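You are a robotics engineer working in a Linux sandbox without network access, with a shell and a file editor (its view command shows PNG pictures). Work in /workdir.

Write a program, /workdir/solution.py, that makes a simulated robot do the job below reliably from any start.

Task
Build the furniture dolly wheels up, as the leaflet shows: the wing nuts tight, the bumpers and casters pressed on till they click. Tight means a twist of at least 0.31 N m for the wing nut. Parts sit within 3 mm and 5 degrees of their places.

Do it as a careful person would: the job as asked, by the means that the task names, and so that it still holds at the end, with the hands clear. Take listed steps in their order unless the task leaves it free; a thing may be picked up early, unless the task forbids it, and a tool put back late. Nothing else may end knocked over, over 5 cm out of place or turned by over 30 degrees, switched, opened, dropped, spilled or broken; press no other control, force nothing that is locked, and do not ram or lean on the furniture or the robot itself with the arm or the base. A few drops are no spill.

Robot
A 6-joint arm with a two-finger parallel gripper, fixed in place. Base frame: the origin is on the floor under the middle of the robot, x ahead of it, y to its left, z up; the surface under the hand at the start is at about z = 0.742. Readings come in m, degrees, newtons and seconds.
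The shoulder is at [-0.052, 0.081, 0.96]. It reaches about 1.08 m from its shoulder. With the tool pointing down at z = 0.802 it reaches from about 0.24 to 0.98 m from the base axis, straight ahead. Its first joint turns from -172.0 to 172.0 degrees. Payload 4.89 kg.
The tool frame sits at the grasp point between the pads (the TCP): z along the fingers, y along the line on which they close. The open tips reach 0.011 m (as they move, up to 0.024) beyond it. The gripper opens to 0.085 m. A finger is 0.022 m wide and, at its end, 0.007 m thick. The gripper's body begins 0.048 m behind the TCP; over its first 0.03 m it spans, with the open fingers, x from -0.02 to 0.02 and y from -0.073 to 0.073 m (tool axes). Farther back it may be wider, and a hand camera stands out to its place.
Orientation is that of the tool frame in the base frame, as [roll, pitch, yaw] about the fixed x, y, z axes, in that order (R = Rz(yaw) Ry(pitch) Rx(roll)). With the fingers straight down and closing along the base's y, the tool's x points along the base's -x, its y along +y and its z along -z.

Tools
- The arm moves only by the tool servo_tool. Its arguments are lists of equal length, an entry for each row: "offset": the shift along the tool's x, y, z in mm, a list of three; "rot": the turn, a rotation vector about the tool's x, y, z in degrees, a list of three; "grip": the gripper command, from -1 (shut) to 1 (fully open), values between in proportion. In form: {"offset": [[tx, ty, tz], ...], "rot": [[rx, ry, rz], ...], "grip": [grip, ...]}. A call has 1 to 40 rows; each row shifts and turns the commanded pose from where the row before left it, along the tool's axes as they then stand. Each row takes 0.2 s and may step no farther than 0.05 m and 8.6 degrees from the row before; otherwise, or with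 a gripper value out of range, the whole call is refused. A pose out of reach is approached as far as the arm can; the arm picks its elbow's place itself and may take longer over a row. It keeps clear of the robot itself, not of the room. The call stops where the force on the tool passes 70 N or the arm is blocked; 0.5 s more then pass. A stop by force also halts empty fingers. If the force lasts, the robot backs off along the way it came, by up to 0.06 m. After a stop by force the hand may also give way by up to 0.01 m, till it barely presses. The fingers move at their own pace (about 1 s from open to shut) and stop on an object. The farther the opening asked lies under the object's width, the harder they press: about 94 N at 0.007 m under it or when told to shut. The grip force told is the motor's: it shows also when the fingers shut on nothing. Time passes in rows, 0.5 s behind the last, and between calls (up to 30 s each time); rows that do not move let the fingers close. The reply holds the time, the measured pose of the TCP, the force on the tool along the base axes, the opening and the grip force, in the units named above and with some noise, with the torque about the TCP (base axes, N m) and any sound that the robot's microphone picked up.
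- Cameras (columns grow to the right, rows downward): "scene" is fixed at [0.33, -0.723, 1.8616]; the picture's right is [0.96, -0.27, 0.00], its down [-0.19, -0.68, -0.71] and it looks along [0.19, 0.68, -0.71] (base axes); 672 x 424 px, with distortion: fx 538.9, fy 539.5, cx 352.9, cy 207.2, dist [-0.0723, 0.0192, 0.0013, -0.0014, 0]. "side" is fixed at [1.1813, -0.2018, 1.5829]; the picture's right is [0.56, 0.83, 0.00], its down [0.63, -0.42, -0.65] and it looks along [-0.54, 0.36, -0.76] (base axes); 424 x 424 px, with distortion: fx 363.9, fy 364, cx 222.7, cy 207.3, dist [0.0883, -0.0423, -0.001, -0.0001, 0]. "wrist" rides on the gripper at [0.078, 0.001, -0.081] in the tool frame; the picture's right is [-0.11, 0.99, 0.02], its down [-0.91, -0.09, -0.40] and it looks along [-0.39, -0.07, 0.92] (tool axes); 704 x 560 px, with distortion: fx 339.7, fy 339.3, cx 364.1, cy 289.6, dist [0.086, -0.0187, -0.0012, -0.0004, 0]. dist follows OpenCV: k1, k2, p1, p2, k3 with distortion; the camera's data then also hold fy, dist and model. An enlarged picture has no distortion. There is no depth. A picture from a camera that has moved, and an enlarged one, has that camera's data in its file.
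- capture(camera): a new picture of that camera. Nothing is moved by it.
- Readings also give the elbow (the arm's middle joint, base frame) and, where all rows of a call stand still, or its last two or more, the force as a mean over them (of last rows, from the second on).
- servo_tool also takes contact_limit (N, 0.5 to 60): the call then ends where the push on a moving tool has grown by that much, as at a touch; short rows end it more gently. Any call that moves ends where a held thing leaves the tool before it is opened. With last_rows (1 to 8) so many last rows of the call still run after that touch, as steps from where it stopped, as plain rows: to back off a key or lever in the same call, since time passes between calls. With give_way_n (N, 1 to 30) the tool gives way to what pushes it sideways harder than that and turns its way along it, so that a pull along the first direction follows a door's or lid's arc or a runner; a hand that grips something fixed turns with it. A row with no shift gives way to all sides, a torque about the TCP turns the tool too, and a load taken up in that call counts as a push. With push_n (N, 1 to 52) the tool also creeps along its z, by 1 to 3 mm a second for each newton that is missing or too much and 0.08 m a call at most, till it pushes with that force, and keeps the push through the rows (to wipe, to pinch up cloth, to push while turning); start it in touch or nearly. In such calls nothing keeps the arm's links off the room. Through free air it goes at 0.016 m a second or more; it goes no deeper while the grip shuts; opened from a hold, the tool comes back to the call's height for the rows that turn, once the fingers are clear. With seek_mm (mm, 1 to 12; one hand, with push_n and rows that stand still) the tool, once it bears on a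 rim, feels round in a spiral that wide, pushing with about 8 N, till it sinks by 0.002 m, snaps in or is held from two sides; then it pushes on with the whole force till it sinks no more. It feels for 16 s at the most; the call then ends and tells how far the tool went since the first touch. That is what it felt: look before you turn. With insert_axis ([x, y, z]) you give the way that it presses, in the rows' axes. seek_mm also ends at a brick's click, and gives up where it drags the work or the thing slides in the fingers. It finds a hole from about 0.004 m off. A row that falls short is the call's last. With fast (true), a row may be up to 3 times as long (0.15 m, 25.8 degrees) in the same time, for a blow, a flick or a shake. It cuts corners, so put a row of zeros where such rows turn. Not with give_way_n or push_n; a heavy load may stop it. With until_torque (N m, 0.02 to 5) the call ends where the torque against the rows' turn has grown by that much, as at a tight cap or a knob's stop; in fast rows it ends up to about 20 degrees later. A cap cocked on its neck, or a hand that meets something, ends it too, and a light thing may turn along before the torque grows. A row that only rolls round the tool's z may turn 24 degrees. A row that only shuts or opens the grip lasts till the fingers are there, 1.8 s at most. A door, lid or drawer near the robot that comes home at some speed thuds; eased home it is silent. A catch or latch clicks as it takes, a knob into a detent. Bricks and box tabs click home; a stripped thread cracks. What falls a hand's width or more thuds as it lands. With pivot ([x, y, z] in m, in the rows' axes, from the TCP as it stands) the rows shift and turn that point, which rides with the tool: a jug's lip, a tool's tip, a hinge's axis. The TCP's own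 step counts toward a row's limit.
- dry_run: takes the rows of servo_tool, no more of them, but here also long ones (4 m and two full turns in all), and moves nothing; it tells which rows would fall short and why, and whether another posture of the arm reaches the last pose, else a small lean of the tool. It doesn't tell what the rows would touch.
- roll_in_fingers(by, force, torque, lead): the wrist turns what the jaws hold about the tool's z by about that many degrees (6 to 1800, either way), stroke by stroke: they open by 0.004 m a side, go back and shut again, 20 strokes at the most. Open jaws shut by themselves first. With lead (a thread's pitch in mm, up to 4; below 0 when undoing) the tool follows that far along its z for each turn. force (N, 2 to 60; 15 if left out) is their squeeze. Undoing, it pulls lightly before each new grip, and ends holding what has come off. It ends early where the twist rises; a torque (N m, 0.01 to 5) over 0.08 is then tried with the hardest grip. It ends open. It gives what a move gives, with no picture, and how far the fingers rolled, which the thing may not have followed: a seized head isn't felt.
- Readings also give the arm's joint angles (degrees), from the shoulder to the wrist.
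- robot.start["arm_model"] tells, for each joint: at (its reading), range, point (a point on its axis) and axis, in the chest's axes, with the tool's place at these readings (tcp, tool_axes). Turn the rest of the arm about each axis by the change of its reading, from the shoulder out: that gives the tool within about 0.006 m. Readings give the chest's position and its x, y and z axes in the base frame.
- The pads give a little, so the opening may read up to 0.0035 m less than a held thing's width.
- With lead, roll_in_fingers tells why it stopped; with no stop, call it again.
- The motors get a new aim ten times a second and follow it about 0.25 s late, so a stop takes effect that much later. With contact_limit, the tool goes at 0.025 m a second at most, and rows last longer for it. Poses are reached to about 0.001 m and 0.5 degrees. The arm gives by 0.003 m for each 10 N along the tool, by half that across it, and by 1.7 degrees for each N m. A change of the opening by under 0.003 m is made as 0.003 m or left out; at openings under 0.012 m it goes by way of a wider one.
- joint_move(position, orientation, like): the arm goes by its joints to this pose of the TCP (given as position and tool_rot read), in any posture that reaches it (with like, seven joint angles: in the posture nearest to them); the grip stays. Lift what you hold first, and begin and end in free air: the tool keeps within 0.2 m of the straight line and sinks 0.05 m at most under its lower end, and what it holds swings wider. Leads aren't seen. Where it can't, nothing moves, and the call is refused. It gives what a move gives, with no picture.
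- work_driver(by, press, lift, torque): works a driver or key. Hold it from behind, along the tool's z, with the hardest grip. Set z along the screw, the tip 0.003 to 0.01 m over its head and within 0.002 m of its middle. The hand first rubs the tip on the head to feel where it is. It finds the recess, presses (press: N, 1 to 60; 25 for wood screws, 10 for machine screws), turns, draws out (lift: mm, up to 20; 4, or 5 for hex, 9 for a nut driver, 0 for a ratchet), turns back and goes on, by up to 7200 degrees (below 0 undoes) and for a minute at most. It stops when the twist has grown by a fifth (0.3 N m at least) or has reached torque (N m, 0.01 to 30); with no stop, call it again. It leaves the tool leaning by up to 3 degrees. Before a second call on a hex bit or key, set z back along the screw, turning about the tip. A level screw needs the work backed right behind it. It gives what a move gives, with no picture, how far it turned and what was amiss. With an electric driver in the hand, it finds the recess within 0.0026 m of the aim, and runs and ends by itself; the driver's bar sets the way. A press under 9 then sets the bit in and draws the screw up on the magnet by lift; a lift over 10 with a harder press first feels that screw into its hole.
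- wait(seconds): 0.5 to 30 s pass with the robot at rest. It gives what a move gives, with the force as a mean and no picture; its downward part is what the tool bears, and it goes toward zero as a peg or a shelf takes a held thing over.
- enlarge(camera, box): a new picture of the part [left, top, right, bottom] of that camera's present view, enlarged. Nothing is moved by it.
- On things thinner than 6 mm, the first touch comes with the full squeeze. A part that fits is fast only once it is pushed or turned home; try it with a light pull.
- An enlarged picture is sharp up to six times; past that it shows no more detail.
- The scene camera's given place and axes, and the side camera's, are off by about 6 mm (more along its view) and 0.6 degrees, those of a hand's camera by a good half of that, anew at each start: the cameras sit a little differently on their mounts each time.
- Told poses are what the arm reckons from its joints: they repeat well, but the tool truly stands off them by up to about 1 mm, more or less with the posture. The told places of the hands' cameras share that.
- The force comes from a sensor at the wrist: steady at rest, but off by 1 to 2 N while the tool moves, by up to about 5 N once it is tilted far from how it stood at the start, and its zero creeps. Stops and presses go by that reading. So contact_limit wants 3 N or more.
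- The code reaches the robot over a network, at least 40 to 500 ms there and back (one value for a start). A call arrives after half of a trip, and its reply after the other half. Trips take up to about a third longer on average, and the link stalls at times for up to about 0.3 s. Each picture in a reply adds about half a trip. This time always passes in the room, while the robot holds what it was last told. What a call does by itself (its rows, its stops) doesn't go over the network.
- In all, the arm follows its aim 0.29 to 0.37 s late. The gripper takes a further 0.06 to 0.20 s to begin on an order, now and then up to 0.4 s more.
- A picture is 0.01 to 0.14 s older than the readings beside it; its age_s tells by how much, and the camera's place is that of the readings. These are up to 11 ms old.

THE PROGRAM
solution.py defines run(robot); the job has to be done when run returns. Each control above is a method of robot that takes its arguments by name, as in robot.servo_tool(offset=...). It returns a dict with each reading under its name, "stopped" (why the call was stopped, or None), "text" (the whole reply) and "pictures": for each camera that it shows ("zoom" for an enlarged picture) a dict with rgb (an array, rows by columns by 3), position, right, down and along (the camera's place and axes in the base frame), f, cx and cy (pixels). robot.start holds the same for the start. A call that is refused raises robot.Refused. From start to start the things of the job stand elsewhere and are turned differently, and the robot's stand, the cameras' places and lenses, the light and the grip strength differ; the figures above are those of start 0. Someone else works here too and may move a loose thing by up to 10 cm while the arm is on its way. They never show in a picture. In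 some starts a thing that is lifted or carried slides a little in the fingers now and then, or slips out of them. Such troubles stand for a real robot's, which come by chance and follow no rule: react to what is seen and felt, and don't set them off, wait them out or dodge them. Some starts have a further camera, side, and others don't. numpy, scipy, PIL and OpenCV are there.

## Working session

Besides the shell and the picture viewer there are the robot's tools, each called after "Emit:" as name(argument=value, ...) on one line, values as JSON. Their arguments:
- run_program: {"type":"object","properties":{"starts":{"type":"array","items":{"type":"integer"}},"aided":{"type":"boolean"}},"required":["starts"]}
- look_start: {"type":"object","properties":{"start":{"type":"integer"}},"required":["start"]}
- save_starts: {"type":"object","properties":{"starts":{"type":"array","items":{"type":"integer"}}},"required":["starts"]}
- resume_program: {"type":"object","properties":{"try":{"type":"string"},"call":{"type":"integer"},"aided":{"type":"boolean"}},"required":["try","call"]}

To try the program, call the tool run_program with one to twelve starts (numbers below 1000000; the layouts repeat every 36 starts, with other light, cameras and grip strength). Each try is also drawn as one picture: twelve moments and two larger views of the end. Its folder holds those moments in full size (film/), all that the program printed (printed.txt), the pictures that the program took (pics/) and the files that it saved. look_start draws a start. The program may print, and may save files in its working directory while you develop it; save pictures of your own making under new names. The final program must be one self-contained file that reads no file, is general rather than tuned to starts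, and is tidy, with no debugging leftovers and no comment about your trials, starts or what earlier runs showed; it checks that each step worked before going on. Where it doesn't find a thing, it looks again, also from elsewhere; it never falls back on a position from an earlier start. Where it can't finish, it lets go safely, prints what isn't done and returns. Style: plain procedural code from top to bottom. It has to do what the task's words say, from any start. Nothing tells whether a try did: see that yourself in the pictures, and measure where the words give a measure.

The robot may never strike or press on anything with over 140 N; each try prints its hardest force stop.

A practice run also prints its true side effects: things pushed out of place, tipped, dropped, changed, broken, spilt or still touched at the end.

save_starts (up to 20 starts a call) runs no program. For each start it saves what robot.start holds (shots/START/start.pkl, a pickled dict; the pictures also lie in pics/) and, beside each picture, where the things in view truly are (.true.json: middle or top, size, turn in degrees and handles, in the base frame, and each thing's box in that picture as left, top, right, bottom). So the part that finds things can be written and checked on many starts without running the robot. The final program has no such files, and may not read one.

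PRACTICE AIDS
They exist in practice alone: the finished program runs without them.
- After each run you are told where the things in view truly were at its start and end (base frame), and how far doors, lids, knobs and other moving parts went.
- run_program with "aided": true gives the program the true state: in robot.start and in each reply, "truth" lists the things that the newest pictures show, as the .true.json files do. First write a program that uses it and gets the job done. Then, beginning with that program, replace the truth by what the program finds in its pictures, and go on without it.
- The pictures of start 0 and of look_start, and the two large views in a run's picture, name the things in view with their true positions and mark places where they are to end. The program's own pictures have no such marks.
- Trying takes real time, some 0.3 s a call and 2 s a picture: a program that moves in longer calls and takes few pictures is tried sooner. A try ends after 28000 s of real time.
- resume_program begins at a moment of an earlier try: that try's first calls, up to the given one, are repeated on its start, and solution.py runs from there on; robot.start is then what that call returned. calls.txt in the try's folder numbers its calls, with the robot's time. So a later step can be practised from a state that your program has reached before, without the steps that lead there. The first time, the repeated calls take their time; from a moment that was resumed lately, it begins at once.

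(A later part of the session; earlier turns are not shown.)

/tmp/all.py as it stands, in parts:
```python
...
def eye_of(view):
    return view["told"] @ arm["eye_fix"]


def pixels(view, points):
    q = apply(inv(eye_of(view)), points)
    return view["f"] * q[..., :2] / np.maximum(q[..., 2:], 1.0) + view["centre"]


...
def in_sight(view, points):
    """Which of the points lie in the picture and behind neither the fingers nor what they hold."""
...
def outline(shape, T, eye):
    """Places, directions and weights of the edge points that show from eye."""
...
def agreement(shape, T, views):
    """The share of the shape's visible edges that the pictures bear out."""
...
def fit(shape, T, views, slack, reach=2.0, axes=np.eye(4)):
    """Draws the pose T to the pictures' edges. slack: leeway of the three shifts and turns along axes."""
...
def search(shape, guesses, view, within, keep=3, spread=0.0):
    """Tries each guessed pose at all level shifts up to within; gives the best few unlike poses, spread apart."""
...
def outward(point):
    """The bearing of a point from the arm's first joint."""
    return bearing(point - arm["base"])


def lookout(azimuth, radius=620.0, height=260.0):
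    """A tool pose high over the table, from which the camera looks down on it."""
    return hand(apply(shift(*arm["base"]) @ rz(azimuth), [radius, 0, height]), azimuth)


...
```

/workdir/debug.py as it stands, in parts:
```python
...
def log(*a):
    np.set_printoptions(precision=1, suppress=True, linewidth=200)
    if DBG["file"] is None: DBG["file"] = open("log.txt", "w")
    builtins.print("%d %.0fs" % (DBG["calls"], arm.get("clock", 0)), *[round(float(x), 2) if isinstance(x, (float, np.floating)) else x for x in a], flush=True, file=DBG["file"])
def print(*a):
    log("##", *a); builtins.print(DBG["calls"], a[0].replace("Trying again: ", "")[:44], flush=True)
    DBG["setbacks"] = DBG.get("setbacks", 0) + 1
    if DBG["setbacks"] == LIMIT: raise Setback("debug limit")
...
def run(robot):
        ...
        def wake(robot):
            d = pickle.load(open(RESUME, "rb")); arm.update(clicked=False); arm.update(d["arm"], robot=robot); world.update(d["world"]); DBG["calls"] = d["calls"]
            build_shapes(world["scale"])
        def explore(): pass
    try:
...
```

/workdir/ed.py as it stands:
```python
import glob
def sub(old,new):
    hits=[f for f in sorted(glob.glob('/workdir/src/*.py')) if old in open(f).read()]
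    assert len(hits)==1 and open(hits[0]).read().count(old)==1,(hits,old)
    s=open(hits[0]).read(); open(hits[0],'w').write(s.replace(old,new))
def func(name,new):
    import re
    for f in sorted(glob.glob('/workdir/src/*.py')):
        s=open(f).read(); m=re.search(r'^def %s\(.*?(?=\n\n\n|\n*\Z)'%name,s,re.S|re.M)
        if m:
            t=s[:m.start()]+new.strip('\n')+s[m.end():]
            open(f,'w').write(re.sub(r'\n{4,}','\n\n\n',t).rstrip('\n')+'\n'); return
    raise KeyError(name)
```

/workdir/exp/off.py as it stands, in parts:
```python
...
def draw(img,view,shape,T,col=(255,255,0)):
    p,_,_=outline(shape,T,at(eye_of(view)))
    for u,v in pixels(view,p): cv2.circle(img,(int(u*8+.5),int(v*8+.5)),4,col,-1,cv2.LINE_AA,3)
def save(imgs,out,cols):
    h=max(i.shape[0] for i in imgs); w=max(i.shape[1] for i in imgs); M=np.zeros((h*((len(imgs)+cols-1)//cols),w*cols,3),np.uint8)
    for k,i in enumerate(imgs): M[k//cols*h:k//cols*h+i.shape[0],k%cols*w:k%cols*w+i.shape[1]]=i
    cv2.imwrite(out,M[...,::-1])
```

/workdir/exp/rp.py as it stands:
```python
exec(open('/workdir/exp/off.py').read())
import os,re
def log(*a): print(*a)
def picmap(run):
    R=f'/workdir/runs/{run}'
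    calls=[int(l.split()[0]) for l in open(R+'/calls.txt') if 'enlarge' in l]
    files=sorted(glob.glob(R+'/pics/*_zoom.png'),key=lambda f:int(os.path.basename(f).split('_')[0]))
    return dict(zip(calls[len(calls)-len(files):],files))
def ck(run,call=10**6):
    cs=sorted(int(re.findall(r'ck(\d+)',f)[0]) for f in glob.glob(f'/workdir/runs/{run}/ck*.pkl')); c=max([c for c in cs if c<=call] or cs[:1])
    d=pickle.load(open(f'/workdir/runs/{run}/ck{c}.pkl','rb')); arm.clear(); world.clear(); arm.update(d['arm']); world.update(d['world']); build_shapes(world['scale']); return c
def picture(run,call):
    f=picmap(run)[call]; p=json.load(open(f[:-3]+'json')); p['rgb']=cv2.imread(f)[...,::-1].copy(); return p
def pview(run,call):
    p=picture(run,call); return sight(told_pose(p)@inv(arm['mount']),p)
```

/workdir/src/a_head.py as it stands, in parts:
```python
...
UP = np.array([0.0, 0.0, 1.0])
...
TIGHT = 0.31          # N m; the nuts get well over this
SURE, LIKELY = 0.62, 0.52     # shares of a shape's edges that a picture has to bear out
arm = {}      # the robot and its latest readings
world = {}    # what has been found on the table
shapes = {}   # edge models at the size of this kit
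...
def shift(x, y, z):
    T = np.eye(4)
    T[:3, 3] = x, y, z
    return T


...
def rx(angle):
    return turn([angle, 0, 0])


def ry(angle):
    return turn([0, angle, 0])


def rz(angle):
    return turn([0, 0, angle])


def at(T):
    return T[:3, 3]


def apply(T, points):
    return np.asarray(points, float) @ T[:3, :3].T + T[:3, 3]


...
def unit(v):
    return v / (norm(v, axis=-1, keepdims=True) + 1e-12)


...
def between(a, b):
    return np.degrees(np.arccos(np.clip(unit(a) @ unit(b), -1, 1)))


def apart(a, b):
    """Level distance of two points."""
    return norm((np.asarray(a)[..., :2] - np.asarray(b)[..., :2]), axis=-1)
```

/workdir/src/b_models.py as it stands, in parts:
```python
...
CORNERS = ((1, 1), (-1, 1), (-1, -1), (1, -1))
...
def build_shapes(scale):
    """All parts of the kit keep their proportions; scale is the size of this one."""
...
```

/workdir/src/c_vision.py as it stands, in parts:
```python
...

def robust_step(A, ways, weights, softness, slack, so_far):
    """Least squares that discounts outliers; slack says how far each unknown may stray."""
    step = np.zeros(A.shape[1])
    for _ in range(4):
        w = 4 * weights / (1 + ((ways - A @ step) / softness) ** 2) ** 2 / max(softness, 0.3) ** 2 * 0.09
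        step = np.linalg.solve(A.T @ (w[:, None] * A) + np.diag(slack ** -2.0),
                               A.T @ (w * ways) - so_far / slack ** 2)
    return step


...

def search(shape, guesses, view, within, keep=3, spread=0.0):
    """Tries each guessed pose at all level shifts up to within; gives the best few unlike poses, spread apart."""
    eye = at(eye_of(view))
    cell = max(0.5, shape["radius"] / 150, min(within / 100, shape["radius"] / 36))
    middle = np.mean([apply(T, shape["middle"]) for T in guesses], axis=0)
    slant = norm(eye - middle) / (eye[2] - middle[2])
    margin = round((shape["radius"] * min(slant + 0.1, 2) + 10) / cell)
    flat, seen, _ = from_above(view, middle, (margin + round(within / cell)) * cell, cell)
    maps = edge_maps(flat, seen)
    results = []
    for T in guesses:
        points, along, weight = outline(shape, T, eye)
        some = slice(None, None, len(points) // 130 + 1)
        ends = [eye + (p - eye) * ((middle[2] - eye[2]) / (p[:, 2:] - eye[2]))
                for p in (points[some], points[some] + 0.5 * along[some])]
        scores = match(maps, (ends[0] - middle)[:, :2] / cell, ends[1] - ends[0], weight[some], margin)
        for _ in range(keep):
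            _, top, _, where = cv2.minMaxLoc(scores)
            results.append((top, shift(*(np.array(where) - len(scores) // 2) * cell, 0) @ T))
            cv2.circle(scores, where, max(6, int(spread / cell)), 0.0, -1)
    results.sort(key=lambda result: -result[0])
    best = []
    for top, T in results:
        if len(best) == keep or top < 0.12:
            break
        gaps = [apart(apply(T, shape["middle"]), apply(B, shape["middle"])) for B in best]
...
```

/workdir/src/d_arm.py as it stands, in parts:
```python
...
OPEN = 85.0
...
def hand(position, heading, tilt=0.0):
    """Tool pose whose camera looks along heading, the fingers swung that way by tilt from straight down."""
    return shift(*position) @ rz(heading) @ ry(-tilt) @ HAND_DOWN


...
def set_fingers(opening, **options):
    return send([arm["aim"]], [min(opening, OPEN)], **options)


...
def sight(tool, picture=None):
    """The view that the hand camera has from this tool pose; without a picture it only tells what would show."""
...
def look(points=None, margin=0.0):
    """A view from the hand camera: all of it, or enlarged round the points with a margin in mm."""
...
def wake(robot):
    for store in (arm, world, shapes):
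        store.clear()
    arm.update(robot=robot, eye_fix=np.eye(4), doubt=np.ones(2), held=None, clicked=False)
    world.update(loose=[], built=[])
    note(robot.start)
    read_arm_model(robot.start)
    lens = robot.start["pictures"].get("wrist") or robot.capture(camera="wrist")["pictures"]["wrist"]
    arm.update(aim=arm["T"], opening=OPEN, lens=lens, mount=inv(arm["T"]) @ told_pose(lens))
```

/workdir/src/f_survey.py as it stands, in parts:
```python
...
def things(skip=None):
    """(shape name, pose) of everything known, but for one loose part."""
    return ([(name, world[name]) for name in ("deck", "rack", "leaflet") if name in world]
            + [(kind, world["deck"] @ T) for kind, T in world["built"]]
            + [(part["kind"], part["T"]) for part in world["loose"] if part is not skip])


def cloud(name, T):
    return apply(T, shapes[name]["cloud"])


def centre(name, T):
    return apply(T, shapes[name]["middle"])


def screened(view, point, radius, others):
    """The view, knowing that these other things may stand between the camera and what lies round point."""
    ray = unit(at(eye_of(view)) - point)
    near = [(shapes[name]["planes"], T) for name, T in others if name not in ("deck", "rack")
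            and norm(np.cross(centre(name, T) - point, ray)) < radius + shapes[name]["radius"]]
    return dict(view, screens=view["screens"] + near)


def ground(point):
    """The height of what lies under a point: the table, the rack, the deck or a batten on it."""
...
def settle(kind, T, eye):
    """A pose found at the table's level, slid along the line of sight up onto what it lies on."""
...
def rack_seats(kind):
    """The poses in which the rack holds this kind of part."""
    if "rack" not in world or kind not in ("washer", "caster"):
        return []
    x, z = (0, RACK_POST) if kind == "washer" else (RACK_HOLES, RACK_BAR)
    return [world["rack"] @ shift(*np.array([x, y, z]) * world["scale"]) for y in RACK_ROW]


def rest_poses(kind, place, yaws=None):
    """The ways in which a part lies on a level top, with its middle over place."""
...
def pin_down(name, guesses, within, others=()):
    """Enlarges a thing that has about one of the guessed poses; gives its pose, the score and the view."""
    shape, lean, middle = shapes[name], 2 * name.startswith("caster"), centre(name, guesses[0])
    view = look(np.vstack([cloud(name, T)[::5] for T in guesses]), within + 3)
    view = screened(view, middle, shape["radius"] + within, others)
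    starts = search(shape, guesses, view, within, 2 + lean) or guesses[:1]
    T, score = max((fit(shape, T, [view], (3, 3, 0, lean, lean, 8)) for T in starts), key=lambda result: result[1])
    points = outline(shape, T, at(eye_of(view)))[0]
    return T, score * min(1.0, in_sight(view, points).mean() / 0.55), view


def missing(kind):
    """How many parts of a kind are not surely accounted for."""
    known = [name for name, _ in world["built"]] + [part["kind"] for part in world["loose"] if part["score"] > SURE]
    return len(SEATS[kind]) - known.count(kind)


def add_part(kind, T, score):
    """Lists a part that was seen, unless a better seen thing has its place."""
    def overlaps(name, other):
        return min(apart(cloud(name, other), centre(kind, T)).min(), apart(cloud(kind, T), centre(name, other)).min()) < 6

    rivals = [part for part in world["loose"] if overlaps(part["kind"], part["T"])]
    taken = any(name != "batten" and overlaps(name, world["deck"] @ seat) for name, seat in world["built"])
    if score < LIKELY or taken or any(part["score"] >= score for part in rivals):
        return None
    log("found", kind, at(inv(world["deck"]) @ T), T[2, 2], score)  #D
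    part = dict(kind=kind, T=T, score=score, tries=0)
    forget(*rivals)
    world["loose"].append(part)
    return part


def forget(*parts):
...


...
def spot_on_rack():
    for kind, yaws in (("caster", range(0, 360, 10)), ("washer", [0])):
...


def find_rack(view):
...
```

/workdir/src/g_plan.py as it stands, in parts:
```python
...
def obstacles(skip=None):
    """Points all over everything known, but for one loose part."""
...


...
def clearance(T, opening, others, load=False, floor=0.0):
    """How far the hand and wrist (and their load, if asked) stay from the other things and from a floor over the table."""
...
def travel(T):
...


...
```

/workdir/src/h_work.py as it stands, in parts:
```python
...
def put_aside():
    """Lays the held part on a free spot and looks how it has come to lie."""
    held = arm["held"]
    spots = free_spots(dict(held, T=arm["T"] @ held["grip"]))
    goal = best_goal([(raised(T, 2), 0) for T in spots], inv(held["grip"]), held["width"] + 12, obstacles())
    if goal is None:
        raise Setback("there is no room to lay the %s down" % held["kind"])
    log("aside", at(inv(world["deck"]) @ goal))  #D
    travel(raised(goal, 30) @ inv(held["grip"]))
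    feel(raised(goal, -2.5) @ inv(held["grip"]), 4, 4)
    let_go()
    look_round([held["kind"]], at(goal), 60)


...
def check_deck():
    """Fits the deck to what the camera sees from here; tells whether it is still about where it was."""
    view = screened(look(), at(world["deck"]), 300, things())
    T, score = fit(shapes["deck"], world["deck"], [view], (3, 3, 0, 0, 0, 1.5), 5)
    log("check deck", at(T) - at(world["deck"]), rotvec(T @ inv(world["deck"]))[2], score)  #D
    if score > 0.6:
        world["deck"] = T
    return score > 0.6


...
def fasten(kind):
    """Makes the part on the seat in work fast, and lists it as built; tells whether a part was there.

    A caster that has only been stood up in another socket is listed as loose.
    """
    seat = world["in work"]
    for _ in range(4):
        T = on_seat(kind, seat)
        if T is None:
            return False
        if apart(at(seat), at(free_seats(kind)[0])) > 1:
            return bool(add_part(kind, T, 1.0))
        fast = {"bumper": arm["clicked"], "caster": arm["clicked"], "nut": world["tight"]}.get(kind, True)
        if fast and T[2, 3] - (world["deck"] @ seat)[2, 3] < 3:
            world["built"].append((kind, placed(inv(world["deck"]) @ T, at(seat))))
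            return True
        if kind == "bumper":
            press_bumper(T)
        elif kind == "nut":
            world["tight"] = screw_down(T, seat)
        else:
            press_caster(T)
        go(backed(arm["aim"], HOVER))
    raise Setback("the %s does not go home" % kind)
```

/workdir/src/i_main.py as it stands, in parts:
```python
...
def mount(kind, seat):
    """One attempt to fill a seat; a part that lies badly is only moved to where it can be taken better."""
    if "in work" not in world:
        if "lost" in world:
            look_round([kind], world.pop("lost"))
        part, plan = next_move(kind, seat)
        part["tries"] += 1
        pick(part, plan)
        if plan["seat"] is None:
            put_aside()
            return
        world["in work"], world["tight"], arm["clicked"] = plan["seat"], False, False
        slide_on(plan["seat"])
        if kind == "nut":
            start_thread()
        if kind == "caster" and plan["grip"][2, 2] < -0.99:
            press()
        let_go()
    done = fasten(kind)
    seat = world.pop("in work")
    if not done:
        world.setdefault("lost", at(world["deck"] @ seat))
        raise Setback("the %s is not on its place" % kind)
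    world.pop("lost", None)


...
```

View /workdir/v/a.png

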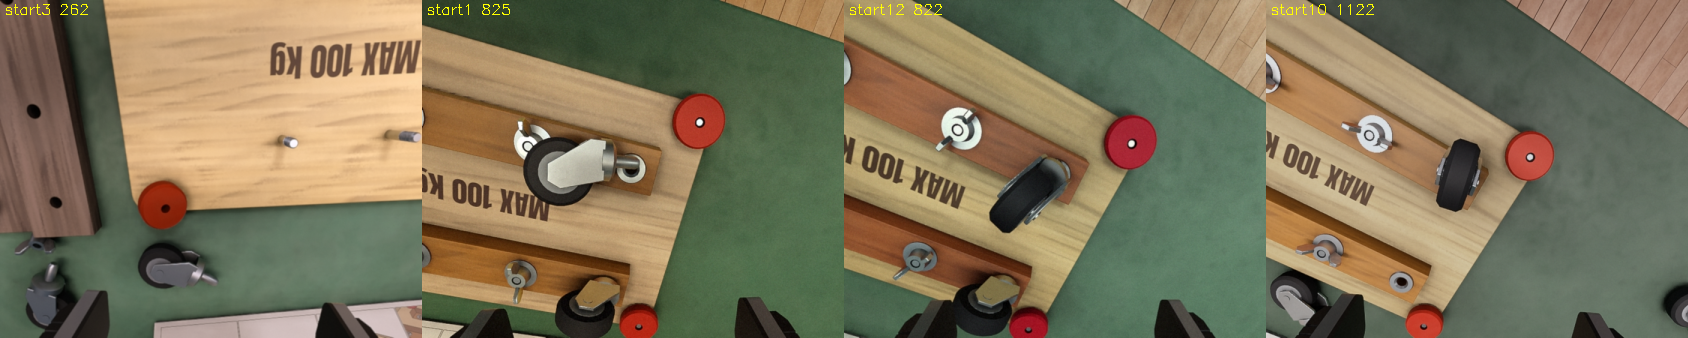

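```bash
cd /workdir && nproc && python3 - <<'E'
from ed import *
sub('''def search(shape, guesses, view, within, keep=3, spread=0.0):''','''def search(shape, guesses, view, within, keep=3, spread=0.0, cell=0.5):''')
sub('''    cell = max(0.5, shape["radius"] / 150,''','''    cell = max(cell, shape["radius"] / 150,''')
sub('''        for _ in range(keep):
            _, top, _, where''','''        for _ in range(min(keep, 3)):
            _, top, _, where''')
E
cat > exp/t7.py <<'E'
exec(open('/workdir/exp/rp.py').read())
STEP=float(sys.argv[1]); CELL=float(sys.argv[2]); KEEP=int(sys.argv[3])
def any_poses(kind, middle):
    spins = {"nut": np.arange(0, 180, STEP), "caster": np.arange(0, 360, STEP)}.get(kind, [0])
    leans = [(lean, toward) for lean in np.arange(0, {"nut": 181, "caster": 136}.get(kind, 91), STEP)
             for toward in np.linspace(0, 360, int(360 / STEP * np.sin(np.radians(lean))) + 1, endpoint=False)]
    poses = [rz(toward) @ ry(lean) @ rz(spin) for lean, toward in leans for spin in spins]
    return [shift(*middle - centre(kind, T)) @ T for T in poses]
def hunt(kind, view, middle, within):
    shape = shapes[kind]; out=[]
    t=time.time()
    C=search(shape, any_poses(kind, middle), view, within, KEEP, cell=min(shape["radius"],45) / CELL)
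    t1=time.time()-t
    for k,T in enumerate(C):
        for reach in (shape["radius"]/8, 2.5, 1.5):
            T, score = fit(shape, T, [view], (8, 8, 30, 15, 15, 15), reach)
        out.append((score,k,T))
    out.sort(key=lambda r:-r[0]); print(kind,'%.1f %.1f'%(t1,time.time()-t-t1),[(round(s,2),k,round(centre(kind,T)[2]-world['level']),round(between(T[:3,2],UP))) for s,k,T in out[:7]])
    return out
ims=[]
for run,c,kind,p,w in [('016_start3',262,'bumper',(176*1.06,111*1.06,30),100),('016_start3',262,'nut',(310,170,12),95),('016_start3',262,'caster',(310,200,20),60),('016_start1',825,'caster',(-128,-62,50),95),('016_start12',822,'caster',(-128,-62,50),95),('017_start10',1122,'caster',(-128,-62,50),95)]:
    ck(run,c); arm['held']=None; arm['gap']=85; v=pview(run,c)
    out=hunt(kind,v,apply(world['deck'],p),w); im=v['rgb'].copy()
    if out: draw(im,v,shapes[kind],out[0][2])
    u=pixels(v,centre(kind,out[0][2])).astype(int); im=cv2.getRectSubPix(im,(180,180),(int(u[0]),int(u[1]))); ims.append(cv2.resize(im,None,fx=1.6,fy=1.6))
save(ims,'v/a.png',6)
E
python3 exp/t7.py 15 18 30 | sed 's/np.float64//g'
```

```text
2
bumper 0.1 0.6 [((0.7), 17, 32, 25), ((0.7), 25, 32, 25), ((0.7), 4, 32, 25), ((0.7), 29, 32, 25), ((0.69), 8, 32, 25), ((0.69), 0, 32, 25), ((0.68), 12, 42, 71)]
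nut 1.9 0.7 [((0.57), 4, 2, 114), ((0.56), 7, -2, 114), ((0.54), 0, 10, 113), ((0.54), 16, 5, 129), ((0.53), 6, 9, 114), ((0.53), 3, 8, 82), ((0.52), 5, 5, 114)]
caster 4.9 1.4 [((0.4), 7, 31, 144), ((0.38), 5, 29, 62), ((0.38), 3, 13, 49), ((0.38), 9, 41, 36), ((0.34), 16, 14, 90), ((0.34), 8, 15, 37), ((0.34), 11, 24, 133)]
caster 5.2 1.5 [((0.93), 13, 70, 74), ((0.6), 12, 60, 68), ((0.53), 14, 70, 21), ((0.47), 3, 52, 18), ((0.46), 15, 48, 104), ((0.43), 16, 49, 103), ((0.43), 19, 14, 39)]
caster 5.2 1.4 [((0.6), 22, 90, 12), ((0.51), 12, 68, 12), ((0.48), 25, 76, 11), ((0.47), 21, 62, 38), ((0.44), 4, 55, 23), ((0.37), 7, 49, 18), ((0.34), 9, 52, 49)]
caster 5.0 1.4 [((0.61), 25, 44, 8), ((0.5), 1, 92, 21), ((0.48), 16, 93, 49), ((0.45), 2, 55, 40), ((0.4), 8, 40, 34), ((0.39), 20, 57, 110), ((0.38), 27, 42, 15)]
```

View /workdir/v/a.png

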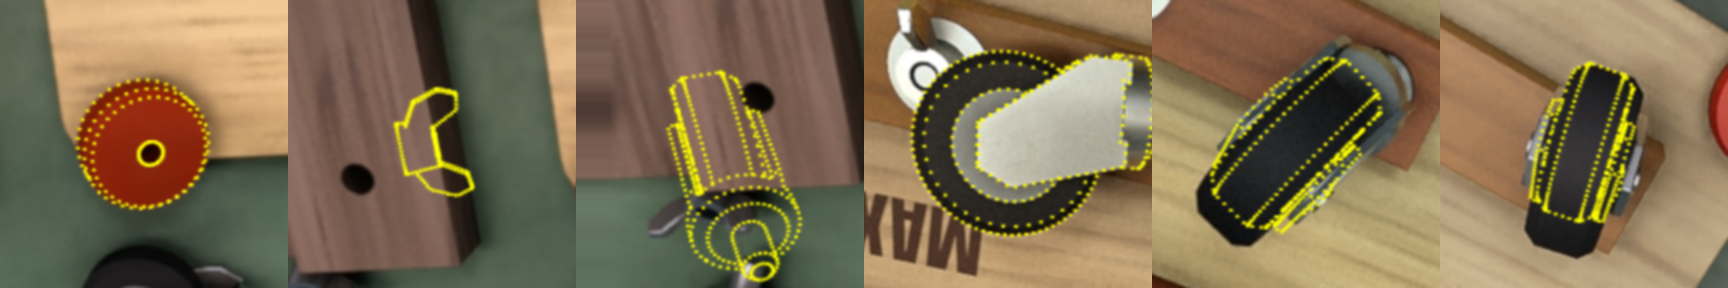

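```bash
cd /workdir && python3 - <<'E'
from ed import *
func('add_part','''
def add_part(kind, T, score, askew=False):
    """Lists a part that was seen, unless a better seen thing has its place."""
    def overlaps(name, other):
        return min(norm(cloud(name, other) - centre(kind, T), axis=1).min(),
                   norm(cloud(kind, T) - centre(name, other), axis=1).min()) < 9

    rivals = [part for part in world["loose"] if overlaps(part["kind"], part["T"])]
    taken = any(name != "batten" and overlaps(name, world["deck"] @ seat) for name, seat in world["built"])
    if score < LIKELY or taken or any(part["score"] >= score for part in rivals):
        return None
    log("found", kind, at(inv(world["deck"]) @ T), T[2, 2], score)  #D
    part = dict(kind=kind, T=T, score=score, askew=askew, tries=0)
    forget(*rivals)
    world["loose"].append(part)
    return part
''') if False else None
sub('def add_part(kind, T, score):','def add_part(kind, T, score, askew=False):')
sub('''    rivals = [part for part in world["loose"] if overlaps(part["kind"], part["T"])]
    taken = any(name != "batten" and overlaps(name, world["deck"] @ seat) for name, seat in world["built"])
''','''    rivals = [part for part in world["loose"] if overlaps(part["kind"], part["T"])]
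    taken = any((name != "batten" or kind == name) and overlaps(name, world["deck"] @ seat) for name, seat in world["built"])
''')
sub('''    def overlaps(name, other):
''','''    def overlaps(name, other):
        if askew:
            return name == kind and norm(centre(name, other) - centre(kind, T)) < 8
''')
sub('score=score, tries=0)','score=score, askew=askew, tries=0)')
sub('''SURE, LIKELY = 0.62, 0.52     # shares of a shape's edges that a picture has to bear out''','''SURE, LIKELY = 0.78, 0.52     # shares of a shape's edges that a picture has to bear out''')
func('spot','''
def landmarks(kind):
    """The well-known things that may hide a part of this kind, or be taken for one."""
    return ([(part["kind"], part["T"]) for part in world["loose"] if part["score"] > SURE]
            + [(name, T) for name, T in things() if name == "leaflet"]
            + [(name, world["deck"] @ T) for name, T in world["built"] if name != "batten" or kind == "batten"])


def spot(kind, view, middle, within):
    """Looks for parts of a kind that lie level round middle in the present view."""
    shape, eye, others = shapes[kind], at(eye_of(view)), landmarks(kind)
    view = screened(view, middle, 1.5 * within + shape["radius"], others)
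    for T in search(shape, rest_poses(kind, np.r_[middle[:2], world["level"]]), view, within, 3, 25):
        if kind == "batten":
            T = settle(kind, T, eye)
            add_part(kind, *pin_down(kind, [T @ rz(yaw / 2) for yaw in range(-4, 5)], 25)[:2])
        elif fit(shape, T, [view], (3, 3, 0, 0, 0, 8))[1] > LIKELY - 0.12:
            rest = settle(kind, T, eye)
            place = np.r_[centre(kind, rest)[:2], world["level"] + rest[2, 3] - T[2, 3]]
            if not any(apart(place, at(seat)) < 12 for seat in rack_seats(kind)):
                add_part(kind, *pin_down(kind, rest_poses(kind, place), 8, others)[:2])
        if missing(kind) <= 0:
            break


def any_poses(kind, middle):
    """A part turned every way about middle."""
    if kind == "batten":
        poses = [rz(yaw) @ ry(pitch) @ rx(roll)
                 for yaw in range(0, 180, 2) for pitch in (-6, 0, 6) for roll in (0, 20, -20, 45, -45, 90, -90, 180)]
    else:
        poses = [rz(toward) @ ry(lean) @ rz(spin) for lean in range(0, {"nut": 181, "caster": 136}.get(kind, 91), 15)
                 for toward in np.linspace(0, 360, int(24 * np.sin(np.radians(lean))) + 1, endpoint=False)
                 for spin in range(0, {"nut": 180, "caster": 360}.get(kind, 1), 15)]
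    return [shift(*middle - centre(kind, T)) @ T for T in poses]


def hunt(kind, view, middle, within, rises):
    """Fits of a part that lies any way round middle, or so much higher: (pose, score), the best first."""
    shape, eye, others, found = shapes[kind], at(eye_of(view)), landmarks(kind), []
    view, size = screened(view, middle, 1.5 * within + shape["radius"], others), min(shape["radius"], 50)
    for rise in rises:
        point = middle + (eye - middle) * rise / (eye[2] - middle[2])
        for T in search(shape, any_poses(kind, point), view, within, 30, cell=size / 20):
            for reach in (size / 8, 2.5, 1.5):
                T, score = fit(shape, T, [view], (8, 8, 30, 15, 15, 15), reach)
            if all(norm(centre(kind, T) - centre(name, other)) > 10 for name, other in others):
                found.append((T, score * exposure(shape, T, view)))
    return sorted(found, key=lambda result: -result[1])


def peer(place, distance, aside=0):
    """Brings the open hand over a place, so that the camera looks down on it."""
    set_fingers(OPEN)
    others = obstacles()
    for tilt, more in itertools.product((0, 12, 25, 38, 50), (0, 50, 100)):
        T = hand(place, outward(place), tilt) @ shift(-45, aside, -distance - more)
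        if clearance(T, OPEN, others) > 15:
            return travel(T)


def inspect(kind, middle):
    """Looks closely, from two sides, where a part seems to be; lists it, however it lies."""
    shape, views = shapes[kind], []
    distance = 85 + shape["radius"]
    for side in (-0.45, 0.45):
        peer(middle, distance, side * distance)
        views.append(screened(look(middle, shape["radius"] + 25), middle, shape["radius"] + 20, landmarks(kind)))
    lean = 2 * (kind == "caster")
    level = [fit(shape, T, views, (3, 3, 0, lean, lean, 8)) for view in views
             for T in search(shape, rest_poses(kind, np.r_[middle[:2], ground(middle)]), view, 25)]
    best, score = max(level, key=lambda result: result[1], default=(None, 0))
    askew = False
    for view, other in (views, views[::-1]) if score < 0.85 else ():
        for T, _ in hunt(kind, view, middle, 25, (-8, 12))[:8]:
            ray = unit(centre(kind, T) - at(eye_of(view)))
            T = max((shift(*way * ray) @ T for way in range(-20, 21)), key=lambda P: agreement(shape, P, [other]))
            for reach in (2.5, 1.5):
                T, both = fit(shape, T, views, (4, 4, 4, 8, 8, 8), reach)
            both *= max(exposure(shape, T, each) for each in views)
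            if both > score + 0.06 * (not askew):
                best, score, askew = T, both, True
    log("inspect", kind, at(inv(world["deck"]) @ shift(*middle)), score, askew, best is not None and best[:3].round(2).tolist())  #D
    return score > LIKELY + 0.05 and add_part(kind, best, 1.0, askew)


def follow_up(kind, leads):
    """Inspects the likeliest places, till no part of the kind is missing."""
    done = []
    for T, score in sorted(leads, key=lambda lead: -lead[1]):
        if missing(kind) > 0 and score > 0.4 and len(done) < 5 and all(apart(centre(kind, T), place) > 25 for place in done):
            log("lead", kind, score)  #D
            done.append(centre(kind, T))
            inspect(kind, done[-1])
''')
sub('''    points = outline(shape, T, at(eye_of(view)))[0]
    return T, score * min(1.0, in_sight(view, points).mean() / 0.55), view''','''    return T, score * exposure(shape, T, view), view''')
sub('''def robust_step(''','''def exposure(shape, T, view):
    """1 if enough of a shape shows for its fit to be trusted, else less."""
    points = outline(shape, T, at(eye_of(view)))[0]
    return min(1.0, in_sight(view, points).sum() / (0.55 * len(points) + 1))


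def robust_step(''')
func('survey','''
def survey(stations, kinds, thorough=False):
    """Scans the table, patch by patch, from high stations (azimuth from the deck's, radius, height).

    A thorough scan is for parts that do not lie level.
    """
    stations = [lookout(outward(at(world["deck"])) + azimuth, radius, height) for azimuth, radius, height in stations]
    patches = [middle for middle in at(world["deck"]) + np.mgrid[-900:901:150, -900:901:150, 0:1].reshape(3, -1).T
               if 300 < apart(middle, arm["base"]) < 1160 and on_bench(middle, 80)]
    patches.sort(key=lambda middle: apart(middle, at(world["deck"])))
    square, leads = 100 * np.c_[np.array(CORNERS + ((0, 0),)), np.zeros(5)], {kind: [] for kind in kinds}
    set_fingers(OPEN)
    for station in stations:
        if all(missing(kind) <= 0 for kind in kinds):
            break
        travel(station)
        view = look()
        if missing("washer") + missing("caster") > 0 or "rack" not in world:
            find_rack(view)
            spot_on_rack()
        areas = [(at(station), 350, ["batten"])]
        for middle in patches:
            first, second = sorted(stations, key=lambda T: apart(middle, at(T @ arm["mount"])))[:2]
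            due = first is station or second is station and not in_sight(sight(first), middle + square).all()
            if due and in_sight(view, middle + square).any():
                areas.append((middle, 95, ["caster", "nut", "washer", "bumper"]))
        for middle, within, sought in areas:
            wanted, middle = [kind for kind in sought if kind in kinds and missing(kind) > 0], np.r_[middle[:2], world["level"]]
            patch = look(middle, within + 40) if wanted and within < 100 else view
            for kind in wanted:
                if thorough:
                    leads[kind] += hunt(kind, patch, middle, within, heights_round(middle))[:6]
                else:
                    spot(kind, patch, middle, within)
    for kind in kinds:
        follow_up(kind, leads[kind])
''')
func('follow_up','''
def follow_up(kind, leads):
    """Inspects the doubtful parts and the likeliest leads (pose, score), till no part of the kind is missing."""
    doubtful, done = [part for part in world["loose"] if part["kind"] == kind and part["score"] <= SURE], []
    forget(*doubtful)
    for T, score in sorted(leads + [(part["T"], part["score"]) for part in doubtful], key=lambda lead: -lead[1]):
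        middle = centre(kind, T)
        if missing(kind) > 0 and score > 0.4 and len(done) < 5 and on_bench(middle) and all(apart(middle, p) > 25 for p in done):
            log("lead", kind, score)  #D
            done.append(middle)
            inspect(kind, middle)


def on_bench(point, margin=0):
    """Whether a point lies where the parts of this job are laid out."""
    return (abs(apply(inv(world["bench"]), point)[:2] - [0, 75]) < [700 + margin, 350 + margin]).all()


def heights_round(place):
    """How high over the table the middle of a stray part may be."""
    return (15, 45, 75) if apart(place, at(world["deck"])) < 320 else (18,)


def look_round(kind, place, within=140):
    """Looks from above for a part near a place."""
    middle = np.r_[place[:2], world["level"]]
    peer(middle, 220)
    view = look() if kind == "batten" else look(middle, within + 40)
    spot(kind, view, middle, within)
    follow_up(kind, hunt(kind, view, middle, within, heights_round(middle)) if missing(kind) > 0 else [])
''')
s=open('src/h_work.py').read()
import re
s=re.sub(r'def look_round\(.*?\n\n\n','',s,1,re.S); open('src/h_work.py','w').write(s)
sub('look_round([held["kind"]], at(goal), 60)','look_round(held["kind"], at(goal), 80)')
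sub('look_round([kind], world.pop("lost"))','look_round(*world.pop("lost"))')
sub('''    if score > 0.6:
        world["rack"] = T
    return score > 0.6''','''    if score > min(world["rack score"], SURE):
        world["rack"], world["rack score"] = T, score''')
sub('world.update(loose=[], built=[])','world.update({"loose": [], "built": [], "rack score": 0.6})')
sub('''    build_shapes(world["scale"])
    return score''','''    world["bench"] = world["deck"]
    build_shapes(world["scale"])
    return score''')
E
grep -n '"lost"' src/*.py; for r in runs/016_*; do echo -n "${r#runs/016_}: "; awk '/plan/{exit} /found/ && $NF<0.84{printf "%s %s; ", $4,$NF} /rack/{printf "RACK %s; ",$4}' $r/log.txt; echo; done
```

```text
src/d_arm.py:102:            world["lost"] = at(arm["T"] @ held["grip"])
src/h_work.py:21:        world["lost"] = pivot
src/h_work.py:41:        world["lost"] = at(part["T"])
src/h_work.py:47:    world["lost"] = at(part["T"])
src/h_work.py:60:    del world["lost"]
src/i_main.py:27:        if "lost" in world:
src/i_main.py:28:            look_round(*world.pop("lost"))
src/i_main.py:45:        world.setdefault("lost", at(world["deck"] @ seat))
src/i_main.py:47:    world.pop("lost", None)
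src/i_main.py:60:            world["lost"] = at(arm["T"])
src/i_main.py:62:        arm["held"], world["lost"] = None, at(arm["T"])
start1: RACK 0.79; nut 0.71; 
start10: RACK 0.87; nut 0.68; caster 0.7; 
start11: RACK 0.8; 
start12: RACK 0.92; nut 0.64; 
start13: RACK 0.88; 
start3: RACK 0.96; caster 0.63; caster 0.67; RACK 0.96; 
start4: RACK 0.97; nut 0.67; 
start5: RACK 0.85; nut 0.72; 
start6: RACK 0.88; RACK 0.3; RACK 0.55; RACK 0.39; RACK 0.24; RACK 0.32; RACK 0.27; RACK 0.27; RACK 0.79; 
start7: RACK 0.86; caster 0.7; 
start8: RACK 0.8; nut 0.76; caster 0.66; RACK 0.41; RACK 0.82; 
start9: RACK 0.87; nut 0.8; caster 0.72; <stdin>:206: DeprecationWarning: 'count' is passed as positional argument
```

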